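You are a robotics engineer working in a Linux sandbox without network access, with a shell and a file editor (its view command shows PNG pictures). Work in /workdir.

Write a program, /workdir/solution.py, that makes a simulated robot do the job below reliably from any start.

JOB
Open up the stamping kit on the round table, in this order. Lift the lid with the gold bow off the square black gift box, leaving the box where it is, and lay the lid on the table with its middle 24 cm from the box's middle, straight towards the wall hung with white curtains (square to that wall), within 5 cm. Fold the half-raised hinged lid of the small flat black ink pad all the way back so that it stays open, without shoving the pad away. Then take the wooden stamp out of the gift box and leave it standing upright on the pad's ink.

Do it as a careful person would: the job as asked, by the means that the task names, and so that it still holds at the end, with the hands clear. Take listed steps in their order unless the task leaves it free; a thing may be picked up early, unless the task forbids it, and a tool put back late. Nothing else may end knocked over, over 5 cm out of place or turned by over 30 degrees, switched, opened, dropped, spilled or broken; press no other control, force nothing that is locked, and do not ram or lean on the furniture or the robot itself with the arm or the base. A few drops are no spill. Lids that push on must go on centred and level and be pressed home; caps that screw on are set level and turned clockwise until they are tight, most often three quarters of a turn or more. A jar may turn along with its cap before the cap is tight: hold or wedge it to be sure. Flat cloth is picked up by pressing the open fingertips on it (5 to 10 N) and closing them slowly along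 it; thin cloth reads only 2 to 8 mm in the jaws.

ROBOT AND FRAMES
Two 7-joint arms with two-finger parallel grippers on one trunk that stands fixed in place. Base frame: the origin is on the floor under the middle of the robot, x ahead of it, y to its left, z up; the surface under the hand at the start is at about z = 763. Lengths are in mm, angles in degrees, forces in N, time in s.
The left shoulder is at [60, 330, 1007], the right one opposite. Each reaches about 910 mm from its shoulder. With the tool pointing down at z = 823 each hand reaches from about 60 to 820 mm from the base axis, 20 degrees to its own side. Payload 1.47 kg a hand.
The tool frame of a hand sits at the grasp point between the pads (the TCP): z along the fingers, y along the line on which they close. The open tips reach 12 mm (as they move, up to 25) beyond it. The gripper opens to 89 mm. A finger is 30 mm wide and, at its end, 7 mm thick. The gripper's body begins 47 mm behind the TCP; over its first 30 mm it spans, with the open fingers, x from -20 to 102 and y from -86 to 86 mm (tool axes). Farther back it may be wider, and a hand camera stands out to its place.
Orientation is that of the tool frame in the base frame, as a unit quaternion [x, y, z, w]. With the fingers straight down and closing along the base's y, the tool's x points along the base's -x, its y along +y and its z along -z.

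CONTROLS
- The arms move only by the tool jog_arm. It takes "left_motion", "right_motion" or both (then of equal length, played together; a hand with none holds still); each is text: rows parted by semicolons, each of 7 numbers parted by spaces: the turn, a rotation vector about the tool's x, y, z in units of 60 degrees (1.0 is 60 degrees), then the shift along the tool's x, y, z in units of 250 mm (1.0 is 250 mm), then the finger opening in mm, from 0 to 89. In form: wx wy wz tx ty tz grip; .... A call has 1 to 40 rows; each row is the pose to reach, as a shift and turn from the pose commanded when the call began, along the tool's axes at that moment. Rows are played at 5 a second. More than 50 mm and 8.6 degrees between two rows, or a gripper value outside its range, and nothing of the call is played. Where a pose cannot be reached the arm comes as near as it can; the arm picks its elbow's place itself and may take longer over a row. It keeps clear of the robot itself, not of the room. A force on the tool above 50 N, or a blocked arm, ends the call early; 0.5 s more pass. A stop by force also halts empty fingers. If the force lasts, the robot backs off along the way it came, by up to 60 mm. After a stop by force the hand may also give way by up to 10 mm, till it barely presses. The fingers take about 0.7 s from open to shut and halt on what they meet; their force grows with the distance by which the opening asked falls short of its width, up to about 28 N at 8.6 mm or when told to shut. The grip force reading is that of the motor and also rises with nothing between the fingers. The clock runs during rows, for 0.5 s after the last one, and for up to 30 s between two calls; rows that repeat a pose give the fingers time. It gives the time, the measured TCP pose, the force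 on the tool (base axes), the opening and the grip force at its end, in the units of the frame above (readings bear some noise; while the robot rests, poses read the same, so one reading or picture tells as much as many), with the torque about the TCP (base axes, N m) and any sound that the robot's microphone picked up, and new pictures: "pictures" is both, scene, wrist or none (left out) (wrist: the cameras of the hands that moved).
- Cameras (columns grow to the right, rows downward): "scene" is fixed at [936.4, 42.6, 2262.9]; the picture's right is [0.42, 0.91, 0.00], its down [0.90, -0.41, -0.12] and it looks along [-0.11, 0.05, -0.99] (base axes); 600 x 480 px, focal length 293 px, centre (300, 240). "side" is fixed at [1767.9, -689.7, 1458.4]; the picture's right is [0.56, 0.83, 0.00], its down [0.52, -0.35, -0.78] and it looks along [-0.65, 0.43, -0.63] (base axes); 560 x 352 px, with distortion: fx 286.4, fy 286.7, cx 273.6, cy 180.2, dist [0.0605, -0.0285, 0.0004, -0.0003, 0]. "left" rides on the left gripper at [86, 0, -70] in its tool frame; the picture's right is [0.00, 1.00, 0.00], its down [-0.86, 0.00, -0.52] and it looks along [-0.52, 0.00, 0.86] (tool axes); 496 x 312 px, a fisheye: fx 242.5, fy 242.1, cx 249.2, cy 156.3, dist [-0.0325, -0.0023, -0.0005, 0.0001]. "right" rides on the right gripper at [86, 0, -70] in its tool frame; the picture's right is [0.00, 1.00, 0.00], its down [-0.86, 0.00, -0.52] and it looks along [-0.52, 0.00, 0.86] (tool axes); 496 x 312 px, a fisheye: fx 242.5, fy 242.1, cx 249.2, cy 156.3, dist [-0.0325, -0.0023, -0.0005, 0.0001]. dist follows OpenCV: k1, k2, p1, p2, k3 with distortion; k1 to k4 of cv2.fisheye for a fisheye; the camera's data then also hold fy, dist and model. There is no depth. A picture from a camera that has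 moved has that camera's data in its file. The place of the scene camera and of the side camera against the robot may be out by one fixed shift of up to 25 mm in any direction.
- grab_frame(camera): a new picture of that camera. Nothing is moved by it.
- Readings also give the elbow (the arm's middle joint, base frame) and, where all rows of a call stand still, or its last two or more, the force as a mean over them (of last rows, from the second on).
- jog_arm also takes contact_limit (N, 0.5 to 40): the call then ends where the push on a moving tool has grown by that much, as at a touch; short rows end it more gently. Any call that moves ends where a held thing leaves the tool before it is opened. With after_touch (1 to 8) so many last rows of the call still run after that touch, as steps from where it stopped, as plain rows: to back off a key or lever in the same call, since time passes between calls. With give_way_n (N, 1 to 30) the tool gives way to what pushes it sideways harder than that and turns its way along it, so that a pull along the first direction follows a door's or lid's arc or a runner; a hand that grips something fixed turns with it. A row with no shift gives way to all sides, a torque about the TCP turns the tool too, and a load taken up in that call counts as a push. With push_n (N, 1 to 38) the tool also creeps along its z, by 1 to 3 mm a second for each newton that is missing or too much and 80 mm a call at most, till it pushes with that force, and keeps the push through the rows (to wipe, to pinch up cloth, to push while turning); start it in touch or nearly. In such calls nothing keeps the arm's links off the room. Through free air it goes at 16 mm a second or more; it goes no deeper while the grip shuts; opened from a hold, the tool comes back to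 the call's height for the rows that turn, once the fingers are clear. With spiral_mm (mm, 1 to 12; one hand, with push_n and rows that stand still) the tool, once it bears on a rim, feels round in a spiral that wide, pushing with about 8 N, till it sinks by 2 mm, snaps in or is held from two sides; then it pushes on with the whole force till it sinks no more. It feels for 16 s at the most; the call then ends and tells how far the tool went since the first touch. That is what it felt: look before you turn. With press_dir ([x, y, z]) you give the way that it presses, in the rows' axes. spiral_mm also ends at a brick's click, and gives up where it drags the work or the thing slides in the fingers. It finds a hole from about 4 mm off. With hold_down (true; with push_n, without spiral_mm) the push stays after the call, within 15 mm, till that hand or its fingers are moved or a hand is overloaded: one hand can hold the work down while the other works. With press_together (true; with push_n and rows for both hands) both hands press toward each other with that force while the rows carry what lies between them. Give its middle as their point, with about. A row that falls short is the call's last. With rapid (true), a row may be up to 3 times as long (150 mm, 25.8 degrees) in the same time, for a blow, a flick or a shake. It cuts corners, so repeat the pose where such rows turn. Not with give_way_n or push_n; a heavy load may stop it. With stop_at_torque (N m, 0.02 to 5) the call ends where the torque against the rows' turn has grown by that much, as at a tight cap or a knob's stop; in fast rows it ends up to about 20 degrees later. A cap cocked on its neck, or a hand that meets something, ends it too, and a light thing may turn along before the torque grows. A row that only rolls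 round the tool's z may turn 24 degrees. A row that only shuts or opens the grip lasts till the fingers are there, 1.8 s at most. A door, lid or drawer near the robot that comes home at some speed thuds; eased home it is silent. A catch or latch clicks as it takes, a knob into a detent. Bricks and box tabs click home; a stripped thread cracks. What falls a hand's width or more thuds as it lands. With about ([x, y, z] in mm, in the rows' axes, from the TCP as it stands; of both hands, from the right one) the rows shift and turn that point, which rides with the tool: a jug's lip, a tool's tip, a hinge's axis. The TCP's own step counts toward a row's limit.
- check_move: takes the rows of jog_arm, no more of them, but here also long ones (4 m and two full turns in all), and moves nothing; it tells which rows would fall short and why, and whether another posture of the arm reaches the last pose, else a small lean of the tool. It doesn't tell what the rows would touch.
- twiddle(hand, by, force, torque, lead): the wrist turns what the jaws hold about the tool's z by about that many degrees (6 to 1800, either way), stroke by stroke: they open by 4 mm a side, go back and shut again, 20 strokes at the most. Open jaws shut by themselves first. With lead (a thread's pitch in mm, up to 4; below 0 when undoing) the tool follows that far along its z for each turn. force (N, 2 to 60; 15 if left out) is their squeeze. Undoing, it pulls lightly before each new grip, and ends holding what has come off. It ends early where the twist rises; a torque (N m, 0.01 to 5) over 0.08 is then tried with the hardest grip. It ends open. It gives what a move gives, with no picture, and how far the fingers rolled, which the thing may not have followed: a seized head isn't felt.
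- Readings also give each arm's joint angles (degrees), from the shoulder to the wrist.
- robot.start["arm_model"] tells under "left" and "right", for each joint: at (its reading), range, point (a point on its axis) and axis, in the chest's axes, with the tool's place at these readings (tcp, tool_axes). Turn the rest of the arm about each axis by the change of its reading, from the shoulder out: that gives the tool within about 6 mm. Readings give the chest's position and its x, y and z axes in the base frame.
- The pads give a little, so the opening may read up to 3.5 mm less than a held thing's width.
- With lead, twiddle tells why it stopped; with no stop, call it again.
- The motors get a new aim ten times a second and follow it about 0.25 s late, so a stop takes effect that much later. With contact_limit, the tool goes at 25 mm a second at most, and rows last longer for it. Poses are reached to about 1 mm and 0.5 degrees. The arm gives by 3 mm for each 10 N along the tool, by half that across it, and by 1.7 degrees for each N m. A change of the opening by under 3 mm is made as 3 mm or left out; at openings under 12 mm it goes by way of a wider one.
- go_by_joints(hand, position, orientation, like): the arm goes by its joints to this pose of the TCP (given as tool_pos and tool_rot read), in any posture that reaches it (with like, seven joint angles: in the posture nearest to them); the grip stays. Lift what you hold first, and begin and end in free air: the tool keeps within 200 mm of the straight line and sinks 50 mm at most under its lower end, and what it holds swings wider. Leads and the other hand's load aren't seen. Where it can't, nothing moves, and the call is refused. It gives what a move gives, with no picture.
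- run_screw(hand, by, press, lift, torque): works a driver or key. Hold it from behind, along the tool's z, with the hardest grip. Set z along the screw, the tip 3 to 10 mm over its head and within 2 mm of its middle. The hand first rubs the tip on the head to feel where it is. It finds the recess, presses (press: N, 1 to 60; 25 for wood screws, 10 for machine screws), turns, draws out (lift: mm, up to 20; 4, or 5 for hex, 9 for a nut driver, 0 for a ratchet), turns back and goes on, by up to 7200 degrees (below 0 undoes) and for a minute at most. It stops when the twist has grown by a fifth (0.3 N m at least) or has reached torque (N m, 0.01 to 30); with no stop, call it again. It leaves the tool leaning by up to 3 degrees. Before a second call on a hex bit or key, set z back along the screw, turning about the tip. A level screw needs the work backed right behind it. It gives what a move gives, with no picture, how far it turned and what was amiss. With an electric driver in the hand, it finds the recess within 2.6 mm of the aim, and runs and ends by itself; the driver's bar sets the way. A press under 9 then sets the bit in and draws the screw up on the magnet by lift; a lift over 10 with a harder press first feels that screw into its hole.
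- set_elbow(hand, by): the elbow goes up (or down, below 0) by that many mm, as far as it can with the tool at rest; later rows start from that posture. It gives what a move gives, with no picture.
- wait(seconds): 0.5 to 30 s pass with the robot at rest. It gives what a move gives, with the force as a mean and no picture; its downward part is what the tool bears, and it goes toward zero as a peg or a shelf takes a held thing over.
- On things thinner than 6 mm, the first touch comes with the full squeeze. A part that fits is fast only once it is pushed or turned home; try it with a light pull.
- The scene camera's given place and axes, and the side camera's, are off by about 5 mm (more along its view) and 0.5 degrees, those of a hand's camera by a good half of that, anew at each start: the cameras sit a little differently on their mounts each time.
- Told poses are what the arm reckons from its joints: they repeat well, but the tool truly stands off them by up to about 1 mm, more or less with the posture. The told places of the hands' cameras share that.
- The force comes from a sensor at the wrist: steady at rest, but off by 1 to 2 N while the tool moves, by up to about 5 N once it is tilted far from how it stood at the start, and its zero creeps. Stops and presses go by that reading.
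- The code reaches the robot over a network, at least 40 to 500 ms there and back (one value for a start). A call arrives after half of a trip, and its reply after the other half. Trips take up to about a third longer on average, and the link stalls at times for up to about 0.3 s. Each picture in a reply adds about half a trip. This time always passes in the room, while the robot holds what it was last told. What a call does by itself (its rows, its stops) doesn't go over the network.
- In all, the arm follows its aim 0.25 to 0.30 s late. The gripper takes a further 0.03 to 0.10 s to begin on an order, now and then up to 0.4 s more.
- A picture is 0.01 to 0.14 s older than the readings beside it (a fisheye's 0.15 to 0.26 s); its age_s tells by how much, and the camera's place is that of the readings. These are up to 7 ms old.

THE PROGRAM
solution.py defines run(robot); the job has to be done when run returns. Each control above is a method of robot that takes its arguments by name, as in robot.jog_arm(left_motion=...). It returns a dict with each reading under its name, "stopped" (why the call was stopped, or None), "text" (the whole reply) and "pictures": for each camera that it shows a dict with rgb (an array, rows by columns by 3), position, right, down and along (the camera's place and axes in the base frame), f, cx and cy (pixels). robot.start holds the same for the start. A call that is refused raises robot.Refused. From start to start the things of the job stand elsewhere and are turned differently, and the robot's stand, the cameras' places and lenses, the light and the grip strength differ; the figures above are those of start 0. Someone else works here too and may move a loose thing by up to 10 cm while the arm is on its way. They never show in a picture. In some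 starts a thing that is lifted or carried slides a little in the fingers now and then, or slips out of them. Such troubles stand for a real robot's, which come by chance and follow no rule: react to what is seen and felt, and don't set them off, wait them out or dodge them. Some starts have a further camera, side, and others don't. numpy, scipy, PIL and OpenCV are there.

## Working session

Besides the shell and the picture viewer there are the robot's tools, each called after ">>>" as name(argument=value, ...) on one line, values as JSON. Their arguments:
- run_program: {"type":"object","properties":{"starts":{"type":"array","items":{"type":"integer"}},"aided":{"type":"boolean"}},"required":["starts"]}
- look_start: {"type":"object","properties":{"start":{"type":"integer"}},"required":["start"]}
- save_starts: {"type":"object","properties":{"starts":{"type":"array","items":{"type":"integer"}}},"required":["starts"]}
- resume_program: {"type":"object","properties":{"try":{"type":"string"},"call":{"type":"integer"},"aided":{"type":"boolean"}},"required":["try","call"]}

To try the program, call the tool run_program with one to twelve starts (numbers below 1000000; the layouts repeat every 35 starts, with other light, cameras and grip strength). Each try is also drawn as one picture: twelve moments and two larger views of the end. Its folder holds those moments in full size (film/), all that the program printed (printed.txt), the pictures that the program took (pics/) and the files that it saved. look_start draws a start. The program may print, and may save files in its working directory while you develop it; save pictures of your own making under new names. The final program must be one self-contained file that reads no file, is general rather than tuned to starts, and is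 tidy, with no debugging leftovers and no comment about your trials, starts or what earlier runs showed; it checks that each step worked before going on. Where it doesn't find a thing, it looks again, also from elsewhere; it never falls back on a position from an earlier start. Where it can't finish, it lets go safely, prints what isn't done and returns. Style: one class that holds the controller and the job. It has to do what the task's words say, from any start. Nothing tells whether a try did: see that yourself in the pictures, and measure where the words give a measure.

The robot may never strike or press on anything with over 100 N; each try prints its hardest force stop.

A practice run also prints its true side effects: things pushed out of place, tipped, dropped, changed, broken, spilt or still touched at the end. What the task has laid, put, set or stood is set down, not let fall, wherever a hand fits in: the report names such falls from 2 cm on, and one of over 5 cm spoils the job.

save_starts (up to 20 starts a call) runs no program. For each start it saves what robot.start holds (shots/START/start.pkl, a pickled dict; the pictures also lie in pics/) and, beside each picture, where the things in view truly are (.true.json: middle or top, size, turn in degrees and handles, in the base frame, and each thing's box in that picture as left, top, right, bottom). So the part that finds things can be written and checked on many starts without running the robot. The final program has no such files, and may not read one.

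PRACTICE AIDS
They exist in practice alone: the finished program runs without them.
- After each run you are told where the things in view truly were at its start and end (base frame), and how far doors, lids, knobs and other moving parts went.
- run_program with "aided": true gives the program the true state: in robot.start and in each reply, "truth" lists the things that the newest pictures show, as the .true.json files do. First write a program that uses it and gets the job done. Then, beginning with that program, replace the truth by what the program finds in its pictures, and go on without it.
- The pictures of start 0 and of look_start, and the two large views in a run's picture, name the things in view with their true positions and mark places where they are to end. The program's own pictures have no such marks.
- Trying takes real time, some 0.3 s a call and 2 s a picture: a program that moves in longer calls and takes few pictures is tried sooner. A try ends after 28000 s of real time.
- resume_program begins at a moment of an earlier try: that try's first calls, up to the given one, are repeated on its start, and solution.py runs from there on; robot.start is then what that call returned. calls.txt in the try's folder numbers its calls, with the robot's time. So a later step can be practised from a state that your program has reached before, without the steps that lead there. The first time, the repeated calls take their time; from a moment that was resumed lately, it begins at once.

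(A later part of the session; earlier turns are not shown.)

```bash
        return np.linalg.norm(lid[:2] - self.lid_place()) < LID_TOLERANCE and lid[Z] < TABLE + LID_HEIGHT + 6

    # ---------------------------------------------------------------- the pad

    def sweeps(self):
        """Strokes of the shut fingertips along the arc of the pad's lid, from in front of it to well behind."""
        pad = self.things["pad"]
        hinge = self.pose_of(pad) @ self.frame(PAD_HINGE)
        angles = np.radians(np.linspace(pad[HINGE] - 20, min(pad[HINGE] + 58, FOLDED_BACK + 6), 8))
        radii = np.maximum(58.0, 55.0 / np.sin(angles) * (angles < np.pi / 2))
        for yaw, lean, aside in itertools.product(range(0, 360, 30), range(0, 41, 10), (0, -25, 25)):
            turned = self.tool((0, 0, 0), yaw, lean)
            tips = self.apply(turned, self.cuboid((-13.5, 13.5), (-6, 6), (self.tip(0),)))
            leading = (tips[:, 0].max(), tips[:, 1].mean(), tips[:, 2].min())
            arc = np.stack([-radii * np.cos(angles), np.full(8, aside), radii * np.sin(angles)], 1)
            yield 0.2 * lean + 0.04 * abs(aside), [hinge @ self.frame(point - leading) @ turned for point in arc]

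    def fold_pad(self):
        hand, poses = self.line_up("pad", lambda: self.choose(list(self.sweeps()), 0.0, self.obstacles("pad")), 0.0)
        self.come_down(hand, poses[0])
        self.jog(hand, poses[1:], step=4.0, touch=6.0)
        self.jog(hand, [self.backed(self.commanded[hand], APPROACH)], step=15.0)
        self.things["pad"][HINGE] = FOLDED_BACK

    def pad_open(self):
        if "pad" not in self.things or self.things["pad"][HINGE] == FOLDED_BACK:
            self.observe("pad")
        return self.things["pad"][HINGE] == FOLDED_BACK

    # ---------------------------------------------------------------- the stamp

    def stamp_grips(self):
        """Grips on the knob, and, if the stamp has toppled, on the ends of its block."""
        stamp = self.pose_of(self.things["stamp"])
        if self.tilt(stamp) < 20:
            for yaw, lean in itertools.product(range(0, 360, 15), range(0, 36, 5)):
                yield 0.0, stamp @ self.backed(self.tool((0, 0, 0), yaw, lean), 4 + lean / 5)
            return
        floor = min(stamp[2, 3] - KNOB_RADIUS, np.vstack(self.layers("stamp", self.things["stamp"])[0][1])[:, 2].min() + 8)
        axis = np.degrees(np.arctan2(stamp[1, 2], stamp[0, 2]))
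        for yaw, skew, lean in itertools.product((0, 180), (0, -15, 15), range(-10, 61, 5)):
            turned = self.tool(stamp[:3, 3], axis + yaw + skew, lean) @ self.frame((np.clip(lean / 6, 0, 7), 0, -8))
            grip, by = self.above(turned, floor + 1.5, 42.0, 2 * KNOB_RADIUS)
            if by < 10:
                yield by + 0.4 * abs(skew), grip
        for end, face, angle in itertools.product((-1, 1), (-90, 90), range(0, 360, 10)):
            middle = self.frame((end * (STAMP_HALF[0] - 5), 0, STAMP_BLOCK / 2 - KNOB_HEIGHT), angle, 0, face)
            inward = max(0.0, -end * middle[0, 2])
            grip = stamp @ self.backed(middle, 12 + 8 * inward)
            grip, by = self.above(grip, TABLE + BOX_FLOOR + 2, 42.0, STAMP_BLOCK)
            if by < 8 and grip[2, 0] > -0.2:
                yield 15 + by, grip

    def stamp_goals(self):
        """Upright on the ink; failing that, upright or lying on a free spot, to be taken anew from there."""
        pad, box = self.things["pad"], self.things["box"]
        ink = np.r_[pad[:2], TABLE + INK_HEIGHT + KNOB_HEIGHT]
        goals = [(abs(skew), self.frame(ink, pad[YAW] + yaw + skew)) for yaw in (-90, 90) for skew in (0, -12, 12)]
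        spots, obstacles = [], self.obstacles("stamp")
        for share, ahead in itertools.product(np.linspace(0, 1, 7), range(0, 201, 40)):
            spot = np.r_[box[:2] + share * (pad[:2] - box[:2]) + ahead * TO_CURTAINS, TABLE + 10]
            room = self.clearance(spot[None], obstacles)
            if room > 55:
                spots.append((0.3 * max(0, 140 - room) + 0.05 * ahead, spot[:2]))
        upright = self.tilt(self.pose_of(self.things["stamp"])) < 20
        for cost, spot in sorted(spots, key=lambda item: item[0])[:3]:
            for yaw in range(0, 360, 45):
                goals.append((cost + 70, self.frame((*spot, TABLE + KNOB_HEIGHT), yaw)))
                for lying in [] if upright else self.rests("stamp")[1:3]:
                    for flip in (0, 180):
                        pose = self.frame((*spot, 0), yaw) @ self.pose_of(lying) @ self.frame(yaw=flip)
                        goals.append((cost + 200, pose))
        return goals

    def stand_stamp(self):
        if self.shut or not self.pad_open():
            raise RuntimeError("the kit is not open")
        if "stamp" not in self.things and "stamp" not in self.fallen:
            self.things["stamp"] = self.things["box"] + (BOX_FLOOR + KNOB_HEIGHT) * np.eye(7)[Z]
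        self.observe("stamp", "box")
        self.relocate("stamp", self.stamp_grips, self.stamp_goals, 42.0, (STAMP_BLOCK - 5, 2 * KNOB_RADIUS + 5), "pad")

    def stamp_stands(self):
        if "stamp" not in self.things or "stamp" in self.fallen:
            return False
        self.observe("stamp", "pad")
        stamp, (long, short) = self.pose_of(self.things["stamp"]), STAMP_HALF
        foot = self.apply(np.linalg.inv(self.pose_of(self.things["pad"])) @ stamp,
                          self.cuboid((-long, long), (-short, short), (-KNOB_HEIGHT,)))
        return self.tilt(stamp) < 12 and np.all(np.abs(foot[:, :2]) < INK_HALF)

    # ---------------------------------------------------------------- the job

    def accomplish(self, do, done):
        """Work at a step until it is seen to be done; gives what stands in its way otherwise."""
        trouble = "it did not come out right"
        for attempt in range(ATTEMPTS + 1):
            try:
                if done():
                    return None
                if attempt < ATTEMPTS:
                    do()
            except (RuntimeError, self.robot.Refused) as error:
                trouble = str(error)
        return trouble

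    def run(self):
        cameras = sorted(self.robot.start["pictures"], key=lambda camera: camera not in HANDS)
        pictures = [self.prepare(camera, self.robot.start["pictures"][camera]) for camera in cameras]
        for name in ("lid", "pad"):
            self.find(name, pictures)
        steps = {"laying the lid": (self.lay_lid, self.lid_laid),
                 "folding the pad open": (self.fold_pad, self.pad_open),
                 "standing the stamp on the ink": (self.stand_stamp, self.stamp_stands)}
        troubles = {}
        for _ in range(2):  # the second round sees that everything still holds
            for title, step in steps.items():
                troubles[title] = troubles.get(title) or self.accomplish(*step)
        for hand in HANDS:
            self.park(hand)
        for title, trouble in troubles.items():
            if trouble:
                print("Not done: %s (%s)." % (title, trouble))


def run(robot):
    StampingKit(robot).run()
EOF
cat > src/dev.py <<'EOF'


import json as _json, pickle as _pickle, time as _time
np.set_printoptions(precision=1, suppress=True, linewidth=200)
class Dev(StampingKit):
    n = 0
    truth = {}
    q = 0
    def say(self, loud, *a):
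        a = ("[%.0fs]" % self.reading["t"], *a)
        if loud: print(*a)
        print(*a, file=open("log.txt", "a"))
    def note(self, reply):
        super().note(reply)
        for t in reply.get("truth") or []:
            key = t["name"] + ("_top" if "top" in t else "")
            old = self.truth.get(key)
            if old and "centre" in t and key in ("ink pad", "gift box") and np.linalg.norm(np.subtract(old["centre"], t["centre"])) > 5:
                self.say(1, "MOVED", key, old["centre"], old.get("yaw"), "->", t["centre"], t.get("yaw"), t.get("tilt"))
            self.truth[key] = t
        act = [h for h in HANDS if h not in self.parked]
        if reply.get("stopped") and "as much as was asked" in reply["stopped"]:
            self.say(0, "touch", [(reply[h + "_tool_pos"][2], reply[h + "_width"], reply[h + "_force"]) for h in act])
        elif reply.get("stopped"):
            self.say(1, "stopped:", reply["stopped"][:70], [(reply[h + "_tool_pos"], reply[h + "_width"]) for h in act])
        for line in reply.get("text", "").split("\n"):
            if "sound" in line or "reach" in line or "heard" in line:
                self.say(1, line[:160])
        return reply
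    def prepare(self, camera, raw):
        picture = super().prepare(camera, raw)
        self.n += 1
        picture["n"] = self.n
        keep = {k: v for k, v in self.reading.items() if k.endswith(("_tool_pos", "_tool_rot", "_width")) or k == "t"}
        now = {t["name"] + ("_top" if "top" in t else ""): t for t in self.reading.get("truth") or []}
        _pickle.dump({"camera": camera, "raw": raw, "reading": keep, "truth": now, "shut": self.shut, "things": {k: v.copy() for k, v in self.things.items()}}, open("shot%03d.pkl" % self.n, "wb"))
        return picture
    def tell(self, name):
        t = self.truth.get({"lid": "box lid", "box": "gift box", "pad": "ink pad", "stamp": "rubber stamp"}[name], {})
        return "truth", t.get("centre"), t.get("yaw"), t.get("tilt"), self.truth.get("ink pad lid", {}).get("now") if name == "pad" else ""
    def spot(self, name, picture, enough=LIKELY):
        found = super().spot(name, picture, enough)
        c = self.middle(name, self.things[name])
        v = self.view(picture, c, 150., 1., self.clutter(name, picture["position"], c))
        self.say(not found and enough == LIKELY, "#%d spot" % picture["n"], name, enough, found, self.things[name], "q%.2f" % self.quality(v, self.layers(name, self.things[name])), *self.tell(name))
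        return found
    def examine(self, name, place):
        found = super().examine(name, place)
        self.say(1, "#%d EXAMINE" % self.n, name, found, self.things.get(name), *self.tell(name))
        return found
    def choose(self, *a):
        t0 = _time.process_time(); hand, poses = super().choose(*a)
        self.say(0, "stance", hand, poses[0][:3, 3], "z", np.round(poses[0][:3, 2] * 10), "x", np.round(poses[0][:3, 0] * 10), "%.1fs" % (_time.process_time() - t0))
        return hand, poses
    def survey(self, name):
        self.say(1, "SURVEY", name)
        return super().survey(name)
    def set_down(self, hand, pose):
        self.say(0, "set down to", pose[:3, 3], "z", np.round(pose[:3, 2] * 10), "force", self.reading[hand + "_force"])
        return super().set_down(hand, pose)
    def set_fingers(self, hand, opening):
        w = super().set_fingers(hand, opening)
        if opening == 0: self.say(0, "grip", hand, w)
        return w
    def accomplish(self, do, done):
        count = []
        def wrap(f):
            def g():
                if f is do:
                    count.append(1); self.say(len(count) > 1, "DO", do.__name__, len(count))
                try: return f()
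                except (RuntimeError, self.robot.Refused) as e:
                    self.say(1, "TROUBLE", e); raise
            return g
        return super().accomplish(wrap(do), wrap(done))
def run(robot):
    d = Dev(robot); d.note(robot.start); d.run()
    d.say(0, "end", d.things, "cpu %.0f" % _time.process_time())
EOF
sh mk.sh; sed -i "s/k.things=s\['things'\]/k.things=s['things']; k.shut=s.get('shut','shut box' in s['things'])/; s/self.hand_clouds={}/self.hand_clouds={}; self.shut=True/" sv.py
```

```text
(no output)
```

>>> run_program(starts=[8,25], aided=true)

```text
start 8: the program ran to its end; ended at 200 s after 100 calls; force stops 0; side effects: none; picture: runs/011_start8/film.png
truly, at the start (base frame, mm): box lid middle [520.0, 120.0, 860.0], turned -90.0 degrees; far round table top [1051.0, 118.0, 763.0], turned -90.0 degrees; ink pad lid middle [646.0, 3.0, 813.0], turned to 70.0 degrees (shut 0.0, open 178.0); ink pad top [658.0, -29.0, 776.0], turned 20.0 degrees; gift box middle [520.0, 120.0, 811.0], turned -90.0 degrees; ink pad middle [658.0, -29.0, 771.0], turned 20.0 degrees
truly, at the end (base frame, mm): box lid middle [768.0, 128.0, 789.0], turned 1.0 degrees; far round table top [1051.0, 118.0, 763.0], turned -90.0 degrees; ink pad lid middle [631.0, 36.0, 766.0], turned to 178.0 degrees (shut 0.0, open 178.0); rubber stamp middle [662.0, -33.0, 815.0], turned 22.0 degrees; ink pad top [660.0, -33.0, 776.0], turned 23.0 degrees; gift box middle [519.0, 120.0, 811.0], turned -89.0 degrees
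truly, parts that move: ink pad lid turns from 0 (shut) to 178 (open) degrees: 70 at the start, 70 to 178 on the way, 178 at the end; pointed stand chandelier turns from -35 (shut) to 35 (open) degrees: 0 at the start, 0 to 0 on the way, 0 at the end
[81s] DO fold_pad 2
[112s] SURVEY stamp
[120s] #20 EXAMINE stamp True [519.5 119.6 826.  -44.4  -0.    0.    0. ] truth [519.0, 120.0, 805.0] -44.0 0 
[163s] SURVEY stamp
[172s] #27 EXAMINE stamp True [ 663.3  -32.3  840.1 -158.     0.    -0.     0. ] truth [662.0, -33.0, 815.0] 22.0 0 
[188s] SURVEY stamp
[196s] #34 EXAMINE stamp True [ 662.6  -34.6  840.9 -157.6    0.    -0.     0. ] truth [662.0, -33.0, 815.0] 22.0 0

start 25: the program ran to its end; ended at 150 s after 86 calls; force stops 0; side effects: none; picture: runs/011_start25/film.png
truly, at the start (base frame, mm): box lid middle [520.0, 120.0, 860.0], turned -90.0 degrees; far round table top [1051.0, 118.0, 763.0], turned -90.0 degrees; ink pad lid middle [431.0, -63.0, 813.0], turned to 70.0 degrees (shut 0.0, open 178.0); ink pad top [451.0, -90.0, 776.0], turned 36.0 degrees; gift box middle [520.0, 120.0, 811.0], turned -90.0 degrees; ink pad middle [451.0, -90.0, 771.0], turned 36.0 degrees
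truly, at the end (base frame, mm): box lid middle [759.0, 118.0, 789.0], turned 1.0 degrees; far round table top [1051.0, 118.0, 763.0], turned -90.0 degrees; ink pad lid middle [407.0, -29.0, 766.0], turned to 178.0 degrees (shut 0.0, open 178.0); rubber stamp middle [451.0, -90.0, 815.0], turned 35.0 degrees; ink pad top [451.0, -90.0, 776.0], turned 36.0 degrees; gift box middle [519.0, 120.0, 811.0], turned -90.0 degrees; ink pad middle [451.0, -90.0, 771.0], turned 36.0 degrees
truly, parts that move: ink pad lid turns from 0 (shut) to 178 (open) degrees: 70 at the start, 70 to 178 on the way, 178 at the end; pointed stand chandelier turns from -35 (shut) to 35 (open) degrees: 0 at the start, 0 to 0 on the way, 0 at the end
[116s] SURVEY stamp
[122s] #21 EXAMINE stamp True [452.6 -89.3 841.6  35.   -0.    0.    0. ] truth [451.0, -90.0, 815.0] 35.0 0 
[140s] SURVEY stamp
[146s] #28 EXAMINE stamp True [452.7 -89.4 841.3  35.3  -0.    0.    0. ] truth [451.0, -90.0, 815.0] 35.0 0
```

```bash
cd /workdir; ls; cat mk.sh ed.py; wc -l src/*.py; cat src/a_head.py src/a_init.py src/b_geo.py src/c_vis.py
```

```text
cam.py
core.py
e1.py
e2.py
ed.py
fcal.py
kin.py
lib0.py
mk.sh
mont.py
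old1
ov.py
pics
rect.py
runs
shots
solution.py
src
start0
summ.py
sv.py
t1.py
t2.py
t3.py
t4.py
t5.py
t6.py
tr.py
v
vm.py
vt.py
cd /workdir; cat src/a_head.py src/a_init.py src/b_geo.py src/c_vis.py src/d_arm.py src/e_job.py > core.py
if [ "$1" = final ]; then cp core.py solution.py; else cat core.py src/dev.py > solution.py; fi
python3 -c "import solution"
def sub(f,a,b):
    f='src/'+f+'.py'; s=open(f).read(); assert s.count(a)==1,(f,a,s.count(a)); open(f,'w').write(s.replace(a,b))
   46 src/a_head.py
   16 src/a_init.py
  130 src/b_geo.py
  222 src/c_vis.py
  261 src/d_arm.py
   78 src/dev.py
  381 src/e_job.py
 1134 total
"""Open the stamping kit: lay the gift box's lid aside, fold the ink pad open, stand the stamp on it.

Things are found by fitting their outlines to the cameras' pictures. A thing's state is
[x, y, z, yaw, pitch, roll, hinge] in the base frame (mm, degrees); poses are 4 x 4 matrices.
"""
import itertools

import cv2
import numpy as np
from scipy.optimize import minimize
from scipy.spatial.transform import Rotation

HANDS = ("left", "right")
X, Y, Z, YAW, PITCH, ROLL, HINGE = range(7)
UP = np.array([0.0, 0.0, 1.0])

# The workplace. The robot's stand faces the curtained wall across the table.
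TABLE = 763.0
TO_CURTAINS = np.array([1.0, 0.0])
WORK_AREA = [(x, y) for x in (400, 580, 760) for y in (-360, -180, 0, 180, 360)]
LOOKOUTS = [(560, -60), (560, 200), (560, -300), (760, -100), (760, 200), (400, -100), (400, 200)]

# The kit. The origin of the box and of the pad is the middle of the foot, that of the lid the
# middle of its top face, that of the stamp the middle of its knob. The pad's x points to its hinge.
BOX_HALF, BOX_HEIGHT, BOX_WALL, BOX_FLOOR = 65.5, 97.0, 3.0, 4.0
LID_HALF, LID_HEIGHT, LID_ON_BOX = 69.5, 28.0, 99.0
BOW_YAW, BOW_HEIGHT, BOW_WIDTH = 98.5, 24.0, 18.0
PAD_HALF, PAD_HINGE, PAD_LID = (35.0, 54.0), (37.3, 0.0, 12.0), 72.5
INK_HALF, INK_HEIGHT = (29.0, 48.0), 13.0
HALF_RAISED, FOLDED_BACK = 70.0, 178.0
STAMP_HALF, STAMP_BLOCK, KNOB_HEIGHT, KNOB_RADIUS = (30.5, 14.5), 18.0, 62.0, 13.8
LID_DISTANCE, LID_TOLERANCE = 240.0, 40.0

# How well an outline has to fit to be certain, to be believed, and to be worth a closer look.
SURE, LIKELY, POSSIBLE = 0.86, 0.74, 0.5

# The hands.
WIDE = 89.0
CRUISE, APPROACH, STEEPEST = 975.0, 55.0, 62.0
ARM_SPAN, HAND_LENGTH, WRIST_OFFSET = 648.0, 247.0, 76.0
ATTEMPTS = 6


class StampingKit:
    """The controller of both arms and the job that they do."""

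    def __init__(self, robot):
        self.robot = robot
        self.reading = dict(robot.start)
        self.commanded = {hand: self.measured(hand) for hand in HANDS}
        self.opening = {hand: WIDE for hand in HANDS}
        self.arms = {hand: self.build_arm(robot.start, hand) for hand in HANDS}
        self.parked = set()
        self.shapes = self.build_shapes()
        self.hand_clouds = {}
        self.camera_shift = {hand: np.zeros(3) for hand in HANDS}
        self.always_dark = {}
        self.things = {}
        self.shut = True      # the lid has not been lifted yet
        self.fallen = set()   # things that slipped out and have not been set down since
        self.trail = []       # places on the way along which something was lost

    # ---------------------------------------------------------------- geometry

    @staticmethod
    def frame(position=(0, 0, 0), yaw=0.0, pitch=0.0, roll=0.0):
        """The pose at a position, turned about z, then its own y, then its own x."""
        cz, cy, cx = np.cos(np.radians([yaw, pitch, roll]))
        sz, sy, sx = np.sin(np.radians([yaw, pitch, roll]))
        return np.array([[cz * cy, cz * sy * sx - sz * cx, cz * sy * cx + sz * sx, position[0]],
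                         [sz * cy, sz * sy * sx + cz * cx, sz * sy * cx - cz * sx, position[1]],
                         [-sy, cy * sx, cy * cx, position[2]],
                         [0.0, 0.0, 0.0, 1.0]])

    def tool(self, position, yaw, lean):
        """A tool pose with the camera on the side of yaw and the fingers leaning that way from straight down."""
        return self.frame(position, yaw, -lean, 180.0)

    def pose_of(self, state):
        return self.frame(state[:3], *state[YAW:HINGE])

    @staticmethod
    def state_of(pose):
        yaw, pitch = np.arctan2(pose[1, 0], pose[0, 0]), np.arcsin(np.clip(-pose[2, 0], -1, 1))
        return np.r_[pose[:3, 3], np.degrees([yaw, pitch, np.arctan2(pose[2, 1], pose[2, 2])]), 0.0]

    @staticmethod
    def tilt(pose):
        """How far a thing's z is off straight up; that of a tool is 180 less its lean."""
        return np.degrees(np.arccos(np.clip(pose[2, 2], -1, 1)))

    def raised(self, pose, by):
        return self.frame(by * UP) @ pose

    def backed(self, pose, by):
        """The pose drawn back along the tool's own axis."""
        return pose @ self.frame(-by * UP)

    @staticmethod
    def apply(pose, points):
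        return np.asarray(points, float) @ pose[:3, :3].T + pose[:3, 3]

    @staticmethod
    def gap(first, second):
        """The distance and the angle between two poses."""
        cosine = (np.trace(first[:3, :3].T @ second[:3, :3]) - 1) / 2
        return np.linalg.norm(first[:3, 3] - second[:3, 3]), np.degrees(np.arccos(np.clip(cosine, -1, 1)))

    @staticmethod
    def wrap(angle, period=360.0):
        return (angle + period / 2) % period - period / 2

    @staticmethod
    def cuboid(xs, ys, zs):
        return np.array(list(itertools.product(xs, ys, zs)), float)

    @staticmethod
    def cloud(parts):
        """Points all over some convex parts."""
        points = np.vstack([np.linspace(first, second, 14)
                            for part in parts for first, second in itertools.combinations(part, 2)])
        return points[np.unique(points // 7, axis=0, return_index=True)[1]]

    @staticmethod
    def tip(width):
        """How far the fingertips reach beyond the TCP at this opening."""
        return np.sqrt(55.0 ** 2 - (width / 2 - 9.0) ** 2) - 29.9

    def finger_parts(self, width, margin=0.0):
        """The fingers' ends, their shanks and their links, in the tool frame."""
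        inner, end, m = width / 2, self.tip(width), margin
        links = np.vstack([self.cuboid((-14 - m, 14 + m), (inner - 3 - m, inner + 14 + m), (end - 40 + m,)),
                           self.cuboid((-8 - m, 8 + m), (inner - 12, inner + 50 + m), (end - 66 + m, -80))])
        parts = [self.cuboid((-13.5 - m, 13.5 + m), (inner - m, inner + 6 + m), (end - 20, end + m)),
                 self.cuboid((-14 - m, 14 + m), (inner - m, inner + 12 + m), (end - 55, end - 16 + m)), links]
        return [part * (1, side, 1) for part in parts for side in (-1, 1)]

    def build_shapes(self):
        """The convex parts of each thing, in its own frame."""
        def square(half, zs):
            return self.cuboid((-half, half), (-half, half), zs)

        def round_part(*rings):
            return np.array([(r * np.cos(a), r * np.sin(a), z) for r, z in rings for a in circle])

        circle = np.radians(np.arange(0, 360, 22.5))
        loop = np.array([(27 + 21 * np.cos(a), y, 12 + 11 * np.sin(a)) for a in circle for y in (-9, 9)])
        wall = self.cuboid((BOX_HALF - BOX_WALL, BOX_HALF), (-BOX_HALF, BOX_HALF), (0, BOX_HEIGHT))
        (long, short), (depth, length) = STAMP_HALF, PAD_HALF
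        return {
            "lid": [square(LID_HALF, (-LID_HEIGHT, 0))],
            "bow": [self.cuboid((-LID_HALF, LID_HALF), (-9, 9), (0, 0.5)), square(9, (0, 18))]
                   + [self.apply(self.frame(yaw=BOW_YAW + turn), loop) for turn in (0, 180)],
            "under lid": [square(BOX_HALF, (-LID_ON_BOX, 0))],
            "box": [square(BOX_HALF, (0, BOX_HEIGHT))],
            "opening": [square(BOX_HALF - 1.5, (BOX_HEIGHT,))],
            "lid hull": [square(LID_HALF, (-LID_HEIGHT, 0)), self.cuboid((-17, 17), (-50, 50), (0, BOW_HEIGHT))],
            "stamp hull": [self.cuboid((-long, long), (-short, short), (-KNOB_HEIGHT, KNOB_RADIUS))],
            "box hull": [self.apply(self.frame(yaw=turn), wall) for turn in (0, 90, 180, 270)],
            "pad": [self.cuboid((-depth, depth), (-length, length), (0, PAD_HINGE[2]))],
            "pad lid": [self.cuboid((-PAD_LID, -2), (-length, length), (3, 10.5))],
            "stamp": [self.cuboid((-long, long), (-short, short), (3 - KNOB_HEIGHT, STAMP_BLOCK - KNOB_HEIGHT)),
                      round_part((8, STAMP_BLOCK - KNOB_HEIGHT), (7, 0)),
                      round_part(*[(KNOB_RADIUS * np.cos(a), 14 * np.sin(a))
                                   for a in np.radians([-70, -40, -13, 13, 40, 70])])],
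        }

    def layers(self, name, state):
        """A thing as (colour, parts) layers in the base frame; a later layer hides an earlier one."""
        pose = self.pose_of(state)

        def placed(shape, at=pose):
            return [self.apply(at, part) for part in self.shapes[shape]]

        if name == "lid":
            return [("dark", placed("lid") + (placed("under lid") if self.shut else [])), ("gold", placed("bow"))]
        if name == "box":
            return [("dark", placed("box")), ("cream", placed("opening"))]
        if name == "pad":
            return [("dark", placed("pad") + placed("pad lid", pose @ self.frame(PAD_HINGE, pitch=state[HINGE])))]
        return [("wood", placed("stamp"))]

    def solids(self, name, state):
        """A thing as cuboids in the base frame."""
        if name == "pad":
            return self.layers(name, state)[0][1]
        return [self.apply(self.pose_of(state), part) for part in self.shapes[name + " hull"]]

    def middle(self, name, state):
        points = np.vstack(self.solids(name, state))
        return (points.min(axis=0) + points.max(axis=0)) / 2

    # ---------------------------------------------------------------- pictures

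    @staticmethod
    def project(picture, points):
        """Where points of the base frame lie in a picture."""
        axes = np.array([picture["right"], picture["down"], picture["along"]])
        x, y, z = np.moveaxis((points - picture["position"]) @ axes.T, -1, 0)
        k = picture.get("dist", np.zeros(5))
        if picture.get("model") == "fisheye":
            r = np.hypot(x, y) + 1e-9
            angle = np.minimum(np.arctan2(r, z), 1.6)
            scale = angle * np.polyval([*k[3::-1], 1], angle ** 2) / r
        else:
            z = np.maximum(z, 1.0)
            scale = np.polyval([k[1], k[0], 1], np.minimum((x ** 2 + y ** 2) / z ** 2, 2.0)) / z
        return np.stack([picture["cx"] - 0.5 + picture["f"] * scale * x,
                         picture["cy"] - 0.5 + picture.get("fy", picture["f"]) * scale * y], -1)

    @staticmethod
    def colours(rgb):
        """How black, golden, wooden and cream each pixel is, judged against the white tablecloth."""
        def ramp(values, low, high):
            return np.clip((values - low) / (high - low), 0, 1)

        def blur(values, by):
            return cv2.GaussianBlur(values, (0, 0), by)

        image = blur(rgb.astype(np.float32), 0.6)
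        floor = image.min(axis=2)
        low, high = np.percentile(floor, (70, 92))
        red, green, blue = np.moveaxis(image / np.median(image[(floor >= low) & (floor <= high)], axis=0), -1, 0)
        warmth = (red - blue) / (red + 0.12)
        warm = ramp(warmth, 0.22, 0.40)
        yellow = ramp(blur(green - blue, 1.2) / np.maximum(blur(red - blue, 1.2), 0.02), 0.52, 0.64)
        light = np.minimum((red + green + blue) / 3, 1.0)
        light += 2.0 * (light - blur(light, 3.0))  # edges tell black from shade
        return {"dark": ramp(light, 0.62, 0.36) * (1 - warm), "gold": warm * yellow, "wood": warm * (1 - yellow),
                "cream": ramp(blur(warmth, 1.0), 0.025, 0.06)}

    def prepare(self, camera, raw):
        """A picture with its colour maps and the mask of what in it is not the robot's own hand."""
        picture = dict(raw, maps=self.colours(raw["rgb"]), position=np.array(raw["position"], float))
        seen = np.ones(raw["rgb"].shape[:2], np.uint8)
        if camera in HANDS:
            pose, width = self.measured(camera), self.reading[camera + "_width"]
            rows, columns = np.indices(seen.shape)
            seen[(np.hypot(columns - raw["cx"], rows - raw["cy"]) > 0.97 * raw["f"]) | (rows > 0.9 * len(seen))] = 0
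            if width > WIDE - 2:
                self.calibrate(camera, picture, pose, width, seen * (rows < 0.8 * len(seen)))
            picture["position"] += pose[:3, :3] @ self.camera_shift[camera]
            for part in self.finger_parts(width, 2.0):
                pixels = self.project(picture, self.apply(pose, part))
                cv2.fillConvexPoly(seen, cv2.convexHull(np.int32(pixels)), 0)
        picture["seen"] = seen.astype(np.float32)
        return picture

    def calibrate(self, hand, picture, pose, width, seen):
        """Find how a hand's camera really sits, from where it shows the open fingers."""
        always_dark = np.minimum(self.always_dark.get(hand, 1.0), picture["maps"]["dark"])
        self.always_dark[hand] = always_dark
        view = self.view(dict(picture, maps={"dark": always_dark}, seen=np.float32(seen)), pose[:3, 3], 85.0, 0.5)
        fingers = self.finger_parts(width)[:4]

        def mismatch(shift):
            return -self.score(view, [("dark", [self.apply(pose, part - shift) for part in fingers])])

        shift = self.descend(mismatch, self.camera_shift[hand], np.full(3, 2.0))
        if np.linalg.norm(shift) < 12:
            self.camera_shift[hand] = shift

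    def snap(self, camera):
        return self.prepare(camera, self.note(self.robot.grab_frame(camera=camera))["pictures"][camera])

    def view(self, picture, centre, reach, scale, hidden=()):
        """The part of a picture round a point, free of distortion, at scale mm a pixel; hidden parts are left out."""
        eye = picture["position"]
        distance = np.linalg.norm(centre - eye)
        along = (centre - eye) / distance
        down = np.cross(along, picture["right"])
        down /= np.linalg.norm(down)
        view = {"eye": eye, "axes": np.array([np.cross(down, along), down, along]),
                "f": distance / scale, "half": int(reach / scale), "scale": scale}
        span = np.arange(-view["half"], view["half"] + 1)
        pixels = np.float32(self.project(picture, eye + self.rays(view, *np.meshgrid(span, span))).clip(-9, 9999))
        seen = cv2.remap(picture["seen"], pixels, None, cv2.INTER_LINEAR)
        view["size"] = seen.shape
        if hidden:
            seen[self.grown(view, self.drawn(view, [(None, hidden)]), 5.0)] = 0
        view["seen"] = seen
        view["maps"] = {colour: cv2.remap(values, pixels, None, cv2.INTER_LINEAR) * seen
                        for colour, values in picture["maps"].items()}
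        view["votes"] = {colour: 2 * values - seen for colour, values in view["maps"].items()}
        return view

    @staticmethod
    def rays(view, columns, rows):
        """The lines of sight through a view's pixels, counted from its middle."""
        return np.stack(np.broadcast_arrays(columns, rows, view["f"]), -1) @ view["axes"]

    @staticmethod
    def drawn(view, layers):
        """A picture of the view's size in which each pixel holds the number of the layer that covers it."""
        canvas = np.zeros(view["size"], np.uint8)
        for number, (_, parts) in enumerate(layers, 1):
            for part in parts:
                local = (part - view["eye"]) @ view["axes"].T
                if local[:, 2].min() > 5:
                    pixels = np.clip(local[:, :2] / local[:, 2:] * view["f"] + view["half"], -2000, 2000)
                    cv2.fillConvexPoly(canvas, cv2.convexHull(np.int32(16 * pixels)), number, shift=4)
        return canvas

    @staticmethod
    def grown(view, canvas, by):
        return cv2.distanceTransform(np.uint8(canvas == 0), cv2.DIST_L2, 3) <= by / view["scale"]

    def score(self, view, layers):
        """The area in mm^2 on which the layers have the colour seen, less that on which they have not."""
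        canvas, total = self.drawn(view, layers), 0.0
        for number, (colour, _) in enumerate(layers, 1):
            mask = cv2.compare(canvas, number, cv2.CMP_EQ)
            total += cv2.mean(view["votes"][colour], mask)[0] * cv2.countNonZero(mask)
        return total * view["scale"] ** 2

    def quality(self, view, layers):
        """The overlap (0 to 1) of the layers with what is seen there; less if much of them is out of sight."""
        canvas = self.drawn(view, layers)
        around = self.grown(view, canvas, 14.0) & (canvas == 0)
        matched = visible = area = stray = 0.0
        for number, (colour, _) in enumerate(layers, 1):
            mask = canvas == number
            matched += view["maps"][colour][mask].sum()
            stray += view["maps"][colour][around].sum()
            visible += view["seen"][mask].sum()
            area += mask.sum()
        return matched / (max(visible, 0.55 * area, 1.0) + stray)

    @staticmethod
    def descend(cost, start, steps, rounds=2):
        """Minimise a cost over those numbers that have a step."""
        best, free = np.array(start, float), np.flatnonzero(steps)

        def moved(by):
            trial = best.copy()
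            trial[free] += by * np.asarray(steps)[free]
            return trial

        for turn in range(rounds):
            simplex = np.vstack([np.zeros(len(free)), np.eye(len(free)) * (-0.7) ** turn])
            options = {"initial_simplex": simplex, "xatol": 0.06, "fatol": np.inf, "maxfev": 60 * len(free)}
            best = moved(minimize(lambda by: cost(moved(by)), simplex[0], method="Nelder-Mead", options=options).x)
        return best

    # ---------------------------------------------------------------- finding things in pictures

    def clutter(self, name, eye, centre):
        """The parts of the other known things that may hide this one or be taken for it."""
        others = {"lid": ("pad",), "box": ("lid", "pad"), "pad": ("lid", "stamp"), "stamp": ()}[name]
        parts = [part for other in others if other in self.things
                 for part in self.layers(other, self.things[other])[0][1]]
        if "box" in self.things and name != "box" and not (name == "lid" and self.shut):
            box = self.things["box"]
            for wall in self.solids("box", box):
                outward = wall.mean(axis=0)[:2] - box[:2]
                if max((eye[:2] - box[:2]) @ outward, (centre[:2] - box[:2]) @ outward) > outward @ outward:
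                    parts.append(wall)
        return parts

    def refine(self, name, pictures, state, tumbled=False):
        """The state near the given one that fits the pictures best, and the quality of that fit."""
        reach, scale = (70.0, 0.6) if name == "stamp" else (150.0, 1.2)
        centre = self.middle(name, state)
        views = [self.view(picture, centre, reach, scale, self.clutter(name, picture["position"], centre))
                 for picture in pictures]
        steps = [4, 4, 6 * tumbled, 4, 8 * tumbled, 8 * tumbled, 8 * (name == "pad" and name in self.things)]

        def mismatch(trial):
            layers = self.layers(name, trial)
            return -sum(self.score(view, layers) for view in views)

        state = self.descend(mismatch, state, steps, rounds=2 + tumbled)
        return state, np.mean([self.quality(view, self.layers(name, state)) for view in views])

    def sightings(self, name, picture, guesses):
        """Slide each guess over the picture, up to 130 mm, to where it matches best; as (match, state)."""
        size, scale = (64.0, 2.0) if name == "stamp" else (130.0, 4.0)
        centre = self.middle(name, guesses[0])
        view = self.view(picture, centre, size + 130.0, scale, self.clutter(name, picture["position"], centre))
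        if view["seen"].mean() < 0.05:
            return []
        small = dict(view, half=int(size / scale), size=(2 * int(size / scale) + 1,) * 2)
        found = []
        for guess in guesses:
            layers = self.layers(name, guess)
            canvas = self.drawn(small, layers)
            around = np.float32(self.grown(small, canvas, 14.0) & (canvas == 0))
            match = sum(cv2.matchTemplate(view["votes"][colour], np.float32(canvas == number), cv2.TM_CCORR)
                        - cv2.matchTemplate(view["maps"][colour], around, cv2.TM_CCORR)
                        for number, (colour, _) in enumerate(layers, 1))
            _, best, _, at = cv2.minMaxLoc(match)
            ray = self.rays(view, *(np.array(at) - view["half"] + small["half"]))
            if best > 0 and canvas.any() and ray[2] < 0:
                state = guess.copy()
                state[:2] += (view["eye"] + ray * (centre[2] - view["eye"][2]) / ray[2] - centre)[:2]
                found.append((best / np.count_nonzero(canvas), state))
        return found

    def search(self, name, pictures, places, rests, tumbled=False):
        """The best fit of a thing near any of the places, resting in any of the ways, turned anyhow."""
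        found = []
        for place, rest in itertools.product(places, rests):
            level = name != "pad" and not rest[PITCH] and not rest[ROLL]
            guesses = [rest + turn * np.eye(7)[YAW] for turn in range(0, 180 if level else 360, 15)]
            for guess in guesses:
                guess[:2] += place[:2] - self.middle(name, guess)[:2]
            found += self.sightings(name, pictures[0], guesses)
        tried, best = [], (None, 0.0)
        for _, state in sorted(found, key=lambda item: -item[0]):
            if len(tried) < 5 + 3 * tumbled and all(np.abs(self.wrap(state - other)).max() > 20 for other in tried):
                tried.append(state)
                best = max(best, self.refine(name, pictures, state, tumbled), key=lambda fit: fit[1])
        return best
```

```bash
cd /workdir; cat src/d_arm.py
```

```text
    # ---------------------------------------------------------------- the arms' model

    @staticmethod
    def build_arm(start, hand):
        model, chest, origin = start["arm_model"][hand], np.array(start["chest axes"]), start["chest position"]
        tool, axes = np.eye(4), np.array(model["axis"]) @ chest
        tool[:3, :3], tool[:3, 3] = (np.array(model["tool_axes"]) @ chest).T, np.array(model["tcp"]) @ chest + origin
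        return {"at": np.array(model["at"]), "range": np.array(model["range"]), "tool": tool,
                "points": np.array(model["point"]) @ chest + origin,
                "axes": axes / np.linalg.norm(axes, axis=1, keepdims=True)}

    def forward(self, hand, joints):
        """The tool's pose at these joint angles, with a point on and the direction of each joint's axis."""
        arm, chain, points, axes = self.arms[hand], np.eye(4), [], []
        turns = Rotation.from_rotvec(arm["axes"] * (joints - arm["at"])[:, None], degrees=True).as_matrix()
        for point, axis, turn in zip(arm["points"], arm["axes"], turns):
            points.append(self.apply(chain, point))
            axes.append(chain[:3, :3] @ axis)
            link = np.eye(4)
            link[:3, :3], link[:3, 3] = turn, point - turn @ point
            chain = chain @ link
        return chain @ arm["tool"], np.array(points), np.array(axes)

    def posture(self, hand, pose):
        """Joint angles that reach a pose with the elbow up."""
        arm = self.arms[hand]
        side = arm["axes"][0][2]
        joints = np.array([side * self.bearing(hand, pose[:3, 3]), 10, 0, 100, 0, 70, side * self.wrist(hand, pose)[1]])
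        for _ in range(80):
            reached, points, axes = self.forward(hand, joints)
            turn = Rotation.from_matrix(pose[:3, :3] @ reached[:3, :3].T).as_rotvec()
            jacobian = np.vstack([np.cross(axes, reached[:3, 3] - points).T, 200 * axes.T])
            inverse = jacobian.T @ np.linalg.inv(jacobian @ jacobian.T + 25 * np.eye(6))
            step = inverse @ np.r_[pose[:3, 3] - reached[:3, 3], 200 * turn]
            step -= (np.eye(7) - inverse @ jacobian)[:, 2] * np.radians(joints[2]) / 2
            joints += np.degrees(step) * min(1.0, 0.3 / (np.abs(step).max() + 1e-9))
            joints = np.clip(joints, arm["range"][:, 0] + 3, arm["range"][:, 1] - 3)
        return joints

    def bearing(self, hand, position):
        """The direction from a hand's shoulder to a place."""
        dx, dy = position[:2] - self.arms[hand]["points"][0][:2]
        return np.degrees(np.arctan2(dy, dx))

    def wrist(self, hand, pose):
        """How much reach a pose leaves the arm, and how far it twists the last joint from its middle."""
        x, y, z = (self.arms[hand]["points"][0] - pose[:3, 3]) @ pose[:3, :3]
        return ARM_SPAN - np.hypot(np.hypot(x, y) - WRIST_OFFSET, z + HAND_LENGTH), np.degrees(np.arctan2(y, -x))

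    def hand_cloud(self, width):
        """Points all over the hand, its camera and its wrist, in the tool frame; the very tips may touch."""
        if width not in self.hand_clouds:
            palm = np.vstack([self.cuboid((-21, 21), (-50, 50), (-47,)), self.cuboid((-38, 38), (-55, 55), (-150,))])
            wrist = self.cuboid((-88, 88), (-88, 88), (-290, -205))
            points = self.cloud([*self.finger_parts(width, 1.5), palm, self.cuboid((30, 110), (-25, 25), (-105, -62)),
                                 self.cuboid((-45, 45), (-45, 45), (-205, -150)),
                                 wrist, self.apply(self.frame(yaw=45), wrist)])
            self.hand_clouds[width] = points[points[:, 2] < self.tip(width) - 5]
        return self.hand_clouds[width]

    # ---------------------------------------------------------------- planning

    def obstacles(self, *but):
        """The known things as cuboids, but for the named ones."""
        return [part for name, state in self.things.items() if name not in but for part in self.solids(name, state)]

    @staticmethod
    def clearance(points, obstacles):
        """The least distance from the points to any of the cuboids; below zero inside one."""
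        least = np.inf
        for corners in obstacles:
            edges = corners[[4, 2, 1]] - corners[0]
            lengths = np.linalg.norm(edges, axis=1)
            outside = np.abs((points - corners.mean(axis=0)) @ (edges.T / lengths)) - lengths / 2
            least = min(least, (np.linalg.norm(outside.clip(0), axis=1) + outside.max(axis=1).clip(None, 0)).min())
        return least

    @staticmethod
    def headroom(points, obstacles):
        """How far the points have to rise to pass well over the table and the obstacles."""
        rise = TABLE + 40 - points[:, 2].min()
        for corners in obstacles:
            low, high = corners.min(axis=0) - 22, corners.max(axis=0) + 22
            over = np.all((points[:, :2] > low[:2]) & (points[:, :2] < high[:2]), axis=1)
            if over.any():
                rise = max(rise, high[2] - points[over, 2].min())
        return rise

    def strain(self, hand, poses):
        """The cost of a run of poses in reach, lean and twist of the wrist; infinite if the arm cannot follow it."""
        lean = 180 - min(self.tilt(pose) for pose in poses)
        if lean > STEEPEST:
            return np.inf
        slack, twist = np.array([self.wrist(hand, pose) for pose in poses]).T
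        twist = np.abs(np.unwrap(twist, period=360)).max()
        if slack.min() < 12 or slack.max() > 400 or twist > 150:
            return np.inf
        return max(0, 50 - slack.min()) + 0.2 * lean + 0.03 * twist + 0.3 * max(0, twist - 115)

    def crowding(self, poses, width, obstacles):
        """The cost of the hand's coming near to things; infinite if it might touch them or the table."""
        points = np.vstack([self.apply(pose, self.hand_cloud(width)) for pose in poses])
        points = points[points[:, 2] < max([TABLE] + [corners[:, 2].max() for corners in obstacles]) + 25]
        if not len(points):
            return 0.0
        room = self.clearance(points, obstacles)
        return np.inf if min(room, points[:, 2].min() - TABLE) < 4 else 1.5 * max(0, 25 - room)

    @staticmethod
    def cheapest(options, complete, bound=np.inf):
        """The best of (cost, ...) options; complete(leeway, ...) gives an option's further cost and its result."""
        best = None
        for cost, *option in sorted(options, key=lambda option: option[0]):
            if cost >= bound:
                break
            more, result = complete(bound - cost, *option)
            if cost + more < bound:
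                bound, best = cost + more, result
        return (np.inf, None) if best is None else (bound, best)

    def choose(self, moves, width, obstacles, sequel=None):
        """The easiest hand and poses for one of the (cost, poses) moves, counting in what has to follow it."""
        def complete(leeway, hand, poses):
            cost = self.crowding([self.backed(poses[0], APPROACH), self.backed(poses[0], 25), *poses], width, obstacles)
            if sequel and cost < leeway:
                cost += sequel(hand, poses[0], leeway - cost)[0]
            return cost, (hand, poses)

        options = []
        for hand, (cost, poses) in itertools.product(HANDS, moves):
            start = self.stand_off(poses[0])
            cost += 0.02 * self.gap(self.commanded[hand], start)[1] + 3 * (hand in self.parked)
            options.append((cost + self.strain(hand, [start, *poses, self.stand_off(poses[-1])]), hand, poses))
        best = self.cheapest(options, complete)[1]
        if best is None:
            raise RuntimeError("no hand can get there safely")
        return best

    def route(self, name, grip, end):
        """The tool's poses that lift a thing from a grip and take it, just clear of the others, to above an end."""
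        load = self.apply(np.linalg.inv(grip), self.cloud(self.solids(name, self.things[name])))
        points, obstacles = np.vstack([load, self.hand_cloud(30)]), self.obstacles(name)
        distance, angle = self.gap(grip, end)
        way = [self.between(grip, end, share) for share in np.linspace(0, 1, 2 + int(max(distance / 25, angle / 12)))]
        heights = [pose[2, 3] + self.headroom(self.apply(pose, points), obstacles) for pose in way]
        return [self.raised(pose, max(heights[max(0, index - 1):]) - pose[2, 3]) for index, pose in enumerate(way)]

    def delivery(self, name, goals, hand, grip, bound=np.inf):
        """The cost and the tool's poses of the easiest way to bring a gripped thing to one of its (cost, pose) goals."""
        def complete(leeway, ends, end):
            cost = self.crowding([end, self.backed(end, APPROACH)], 50, self.obstacles(name))
            if cost >= leeway:
                return np.inf, None
            way = [*self.route(name, grip, end), end]
            return cost + max(0.0, self.strain(hand, way) - ends), way

        held = np.linalg.inv(self.pose_of(self.things[name])) @ grip
        options = []
        for cost, goal in goals:
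            if cost < bound:
                end = goal @ held
                ends = self.strain(hand, [self.raised(end, 40), self.stand_off(end)])
                options.append((cost + ends + 0.02 * self.gap(grip, end)[1], ends, end))
        return self.cheapest(options, complete, bound)

    # ---------------------------------------------------------------- moving

    def note(self, reply):
        self.reading.update(reply)
        return reply

    def measured(self, hand):
        pose = self.frame(self.reading[hand + "_tool_pos"])
        pose[:3, :3] = Rotation.from_quat(self.reading[hand + "_tool_rot"]).as_matrix()
        return pose

    def between(self, start, end, share):
        turn = Rotation.from_matrix(start[:3, :3].T @ end[:3, :3]).as_rotvec()
        pose = self.frame(start[:3, 3] + share * (end[:3, 3] - start[:3, 3]))
        pose[:3, :3] = start[:3, :3] @ Rotation.from_rotvec(share * turn).as_matrix()
        return pose

    def jog(self, hand, poses, step=35.0, opening=None, touch=None):
        """Take the tool through the poses, step mm a row; False if it was stopped or fell short."""
        self.parked.discard(hand)
        if opening is not None:
            self.opening[hand] = opening
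        rows, last = [], self.commanded[hand]
        for pose in poses:
            distance, angle = self.gap(last, pose)
            count = int(max(distance / step, angle / min(7.5, 2 + step / 5))) + 1
            rows += [self.between(last, pose, (row + 1) / count) for row in range(count)]
            last = pose
        rows.append(last)
        options = {"contact_limit": touch} if touch else {}
        for part in np.array_split(np.array(rows), len(rows) // 36 + 1):
            text = ";".join(" ".join("%.5f" % value for value in (
                *Rotation.from_matrix(row[:3, :3]).as_rotvec(degrees=True) / 60, *row[:3, 3] / 250, self.opening[hand]))
                for row in np.linalg.inv(self.commanded[hand]) @ part)
            reply = self.note(self.robot.jog_arm(**{hand + "_motion": text}, pictures="none", **options))
            distance, angle = self.gap(self.measured(hand), part[-1])
            if reply["stopped"] or distance > 6 or angle > 4:
                self.commanded[hand] = self.measured(hand)
                return False
            self.commanded[hand] = part[-1]
        return True

    def move(self, hand, poses, **options):
        """Jog where nothing should stop the hand."""
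        if not self.jog(hand, poses, **options):
            raise RuntimeError("the %s hand did not get through: %s" % (hand, self.reading["stopped"] or "out of reach"))

    def set_fingers(self, hand, opening):
        self.jog(hand, [self.commanded[hand]] * 2, opening=opening)
        return self.reading[hand + "_width"]

    def stand_off(self, pose):
        """The pose above the things from which the tool comes down to a working pose."""
        pose = self.backed(pose, APPROACH)
        return self.raised(pose, max(0.0, CRUISE - pose[2, 3]))

    def rise(self, hand):
        pose = self.commanded[hand]
        if pose[2, 3] < CRUISE - 15:
            self.jog(hand, [self.raised(pose, CRUISE - pose[2, 3])], step=25.0)
            if self.commanded[hand][2, 3] < CRUISE - 45:
                raise RuntimeError("the %s hand cannot rise" % hand)

    def fly(self, hand, pose):
        """Bring an empty hand to a pose above the things."""
        self.rise(hand)
        distance, angle = self.gap(self.commanded[hand], pose)
        if distance < 260 and angle < 50 and self.strain(hand, [self.commanded[hand], pose]) < np.inf:
            self.move(hand, [pose])
            return
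        self.parked.discard(hand)
        joints = self.posture(hand, pose)
        try:
            self.note(self.robot.go_by_joints(hand=hand, position=pose[:3, 3].tolist(), like=joints.tolist(),
                                              orientation=Rotation.from_matrix(pose[:3, :3]).as_quat().tolist()))
            self.commanded[hand] = self.measured(hand)
        except self.robot.Refused:
            way = [self.forward(hand, at)[0] for at in np.linspace(self.reading[hand + "_joint angles"], joints, 12)]
            self.move(hand, [self.raised(at, max(0.0, CRUISE - at[2, 3])) for at in way[1:]])
        if self.gap(self.commanded[hand], pose)[0] > 8:
            raise RuntimeError("the %s hand did not get to its place" % hand)

    def park(self, hand):
        """Put a hand out of the way, in front of its shoulder."""
        if hand not in self.parked:
            x, y, z = self.arms[hand]["points"][0]
            self.fly(hand, self.tool((x + 300, 1.3 * y, z + 40), 0.0, 0.0))
            self.parked.add(hand)

    def travel(self, hand, pose):
        """Bring an open hand to a pose above the things, with the other one out of its way."""
        self.park(HANDS[hand == "left"])
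        self.fly(hand, pose)
        if self.opening[hand] != WIDE:
            self.set_fingers(hand, WIDE)
```

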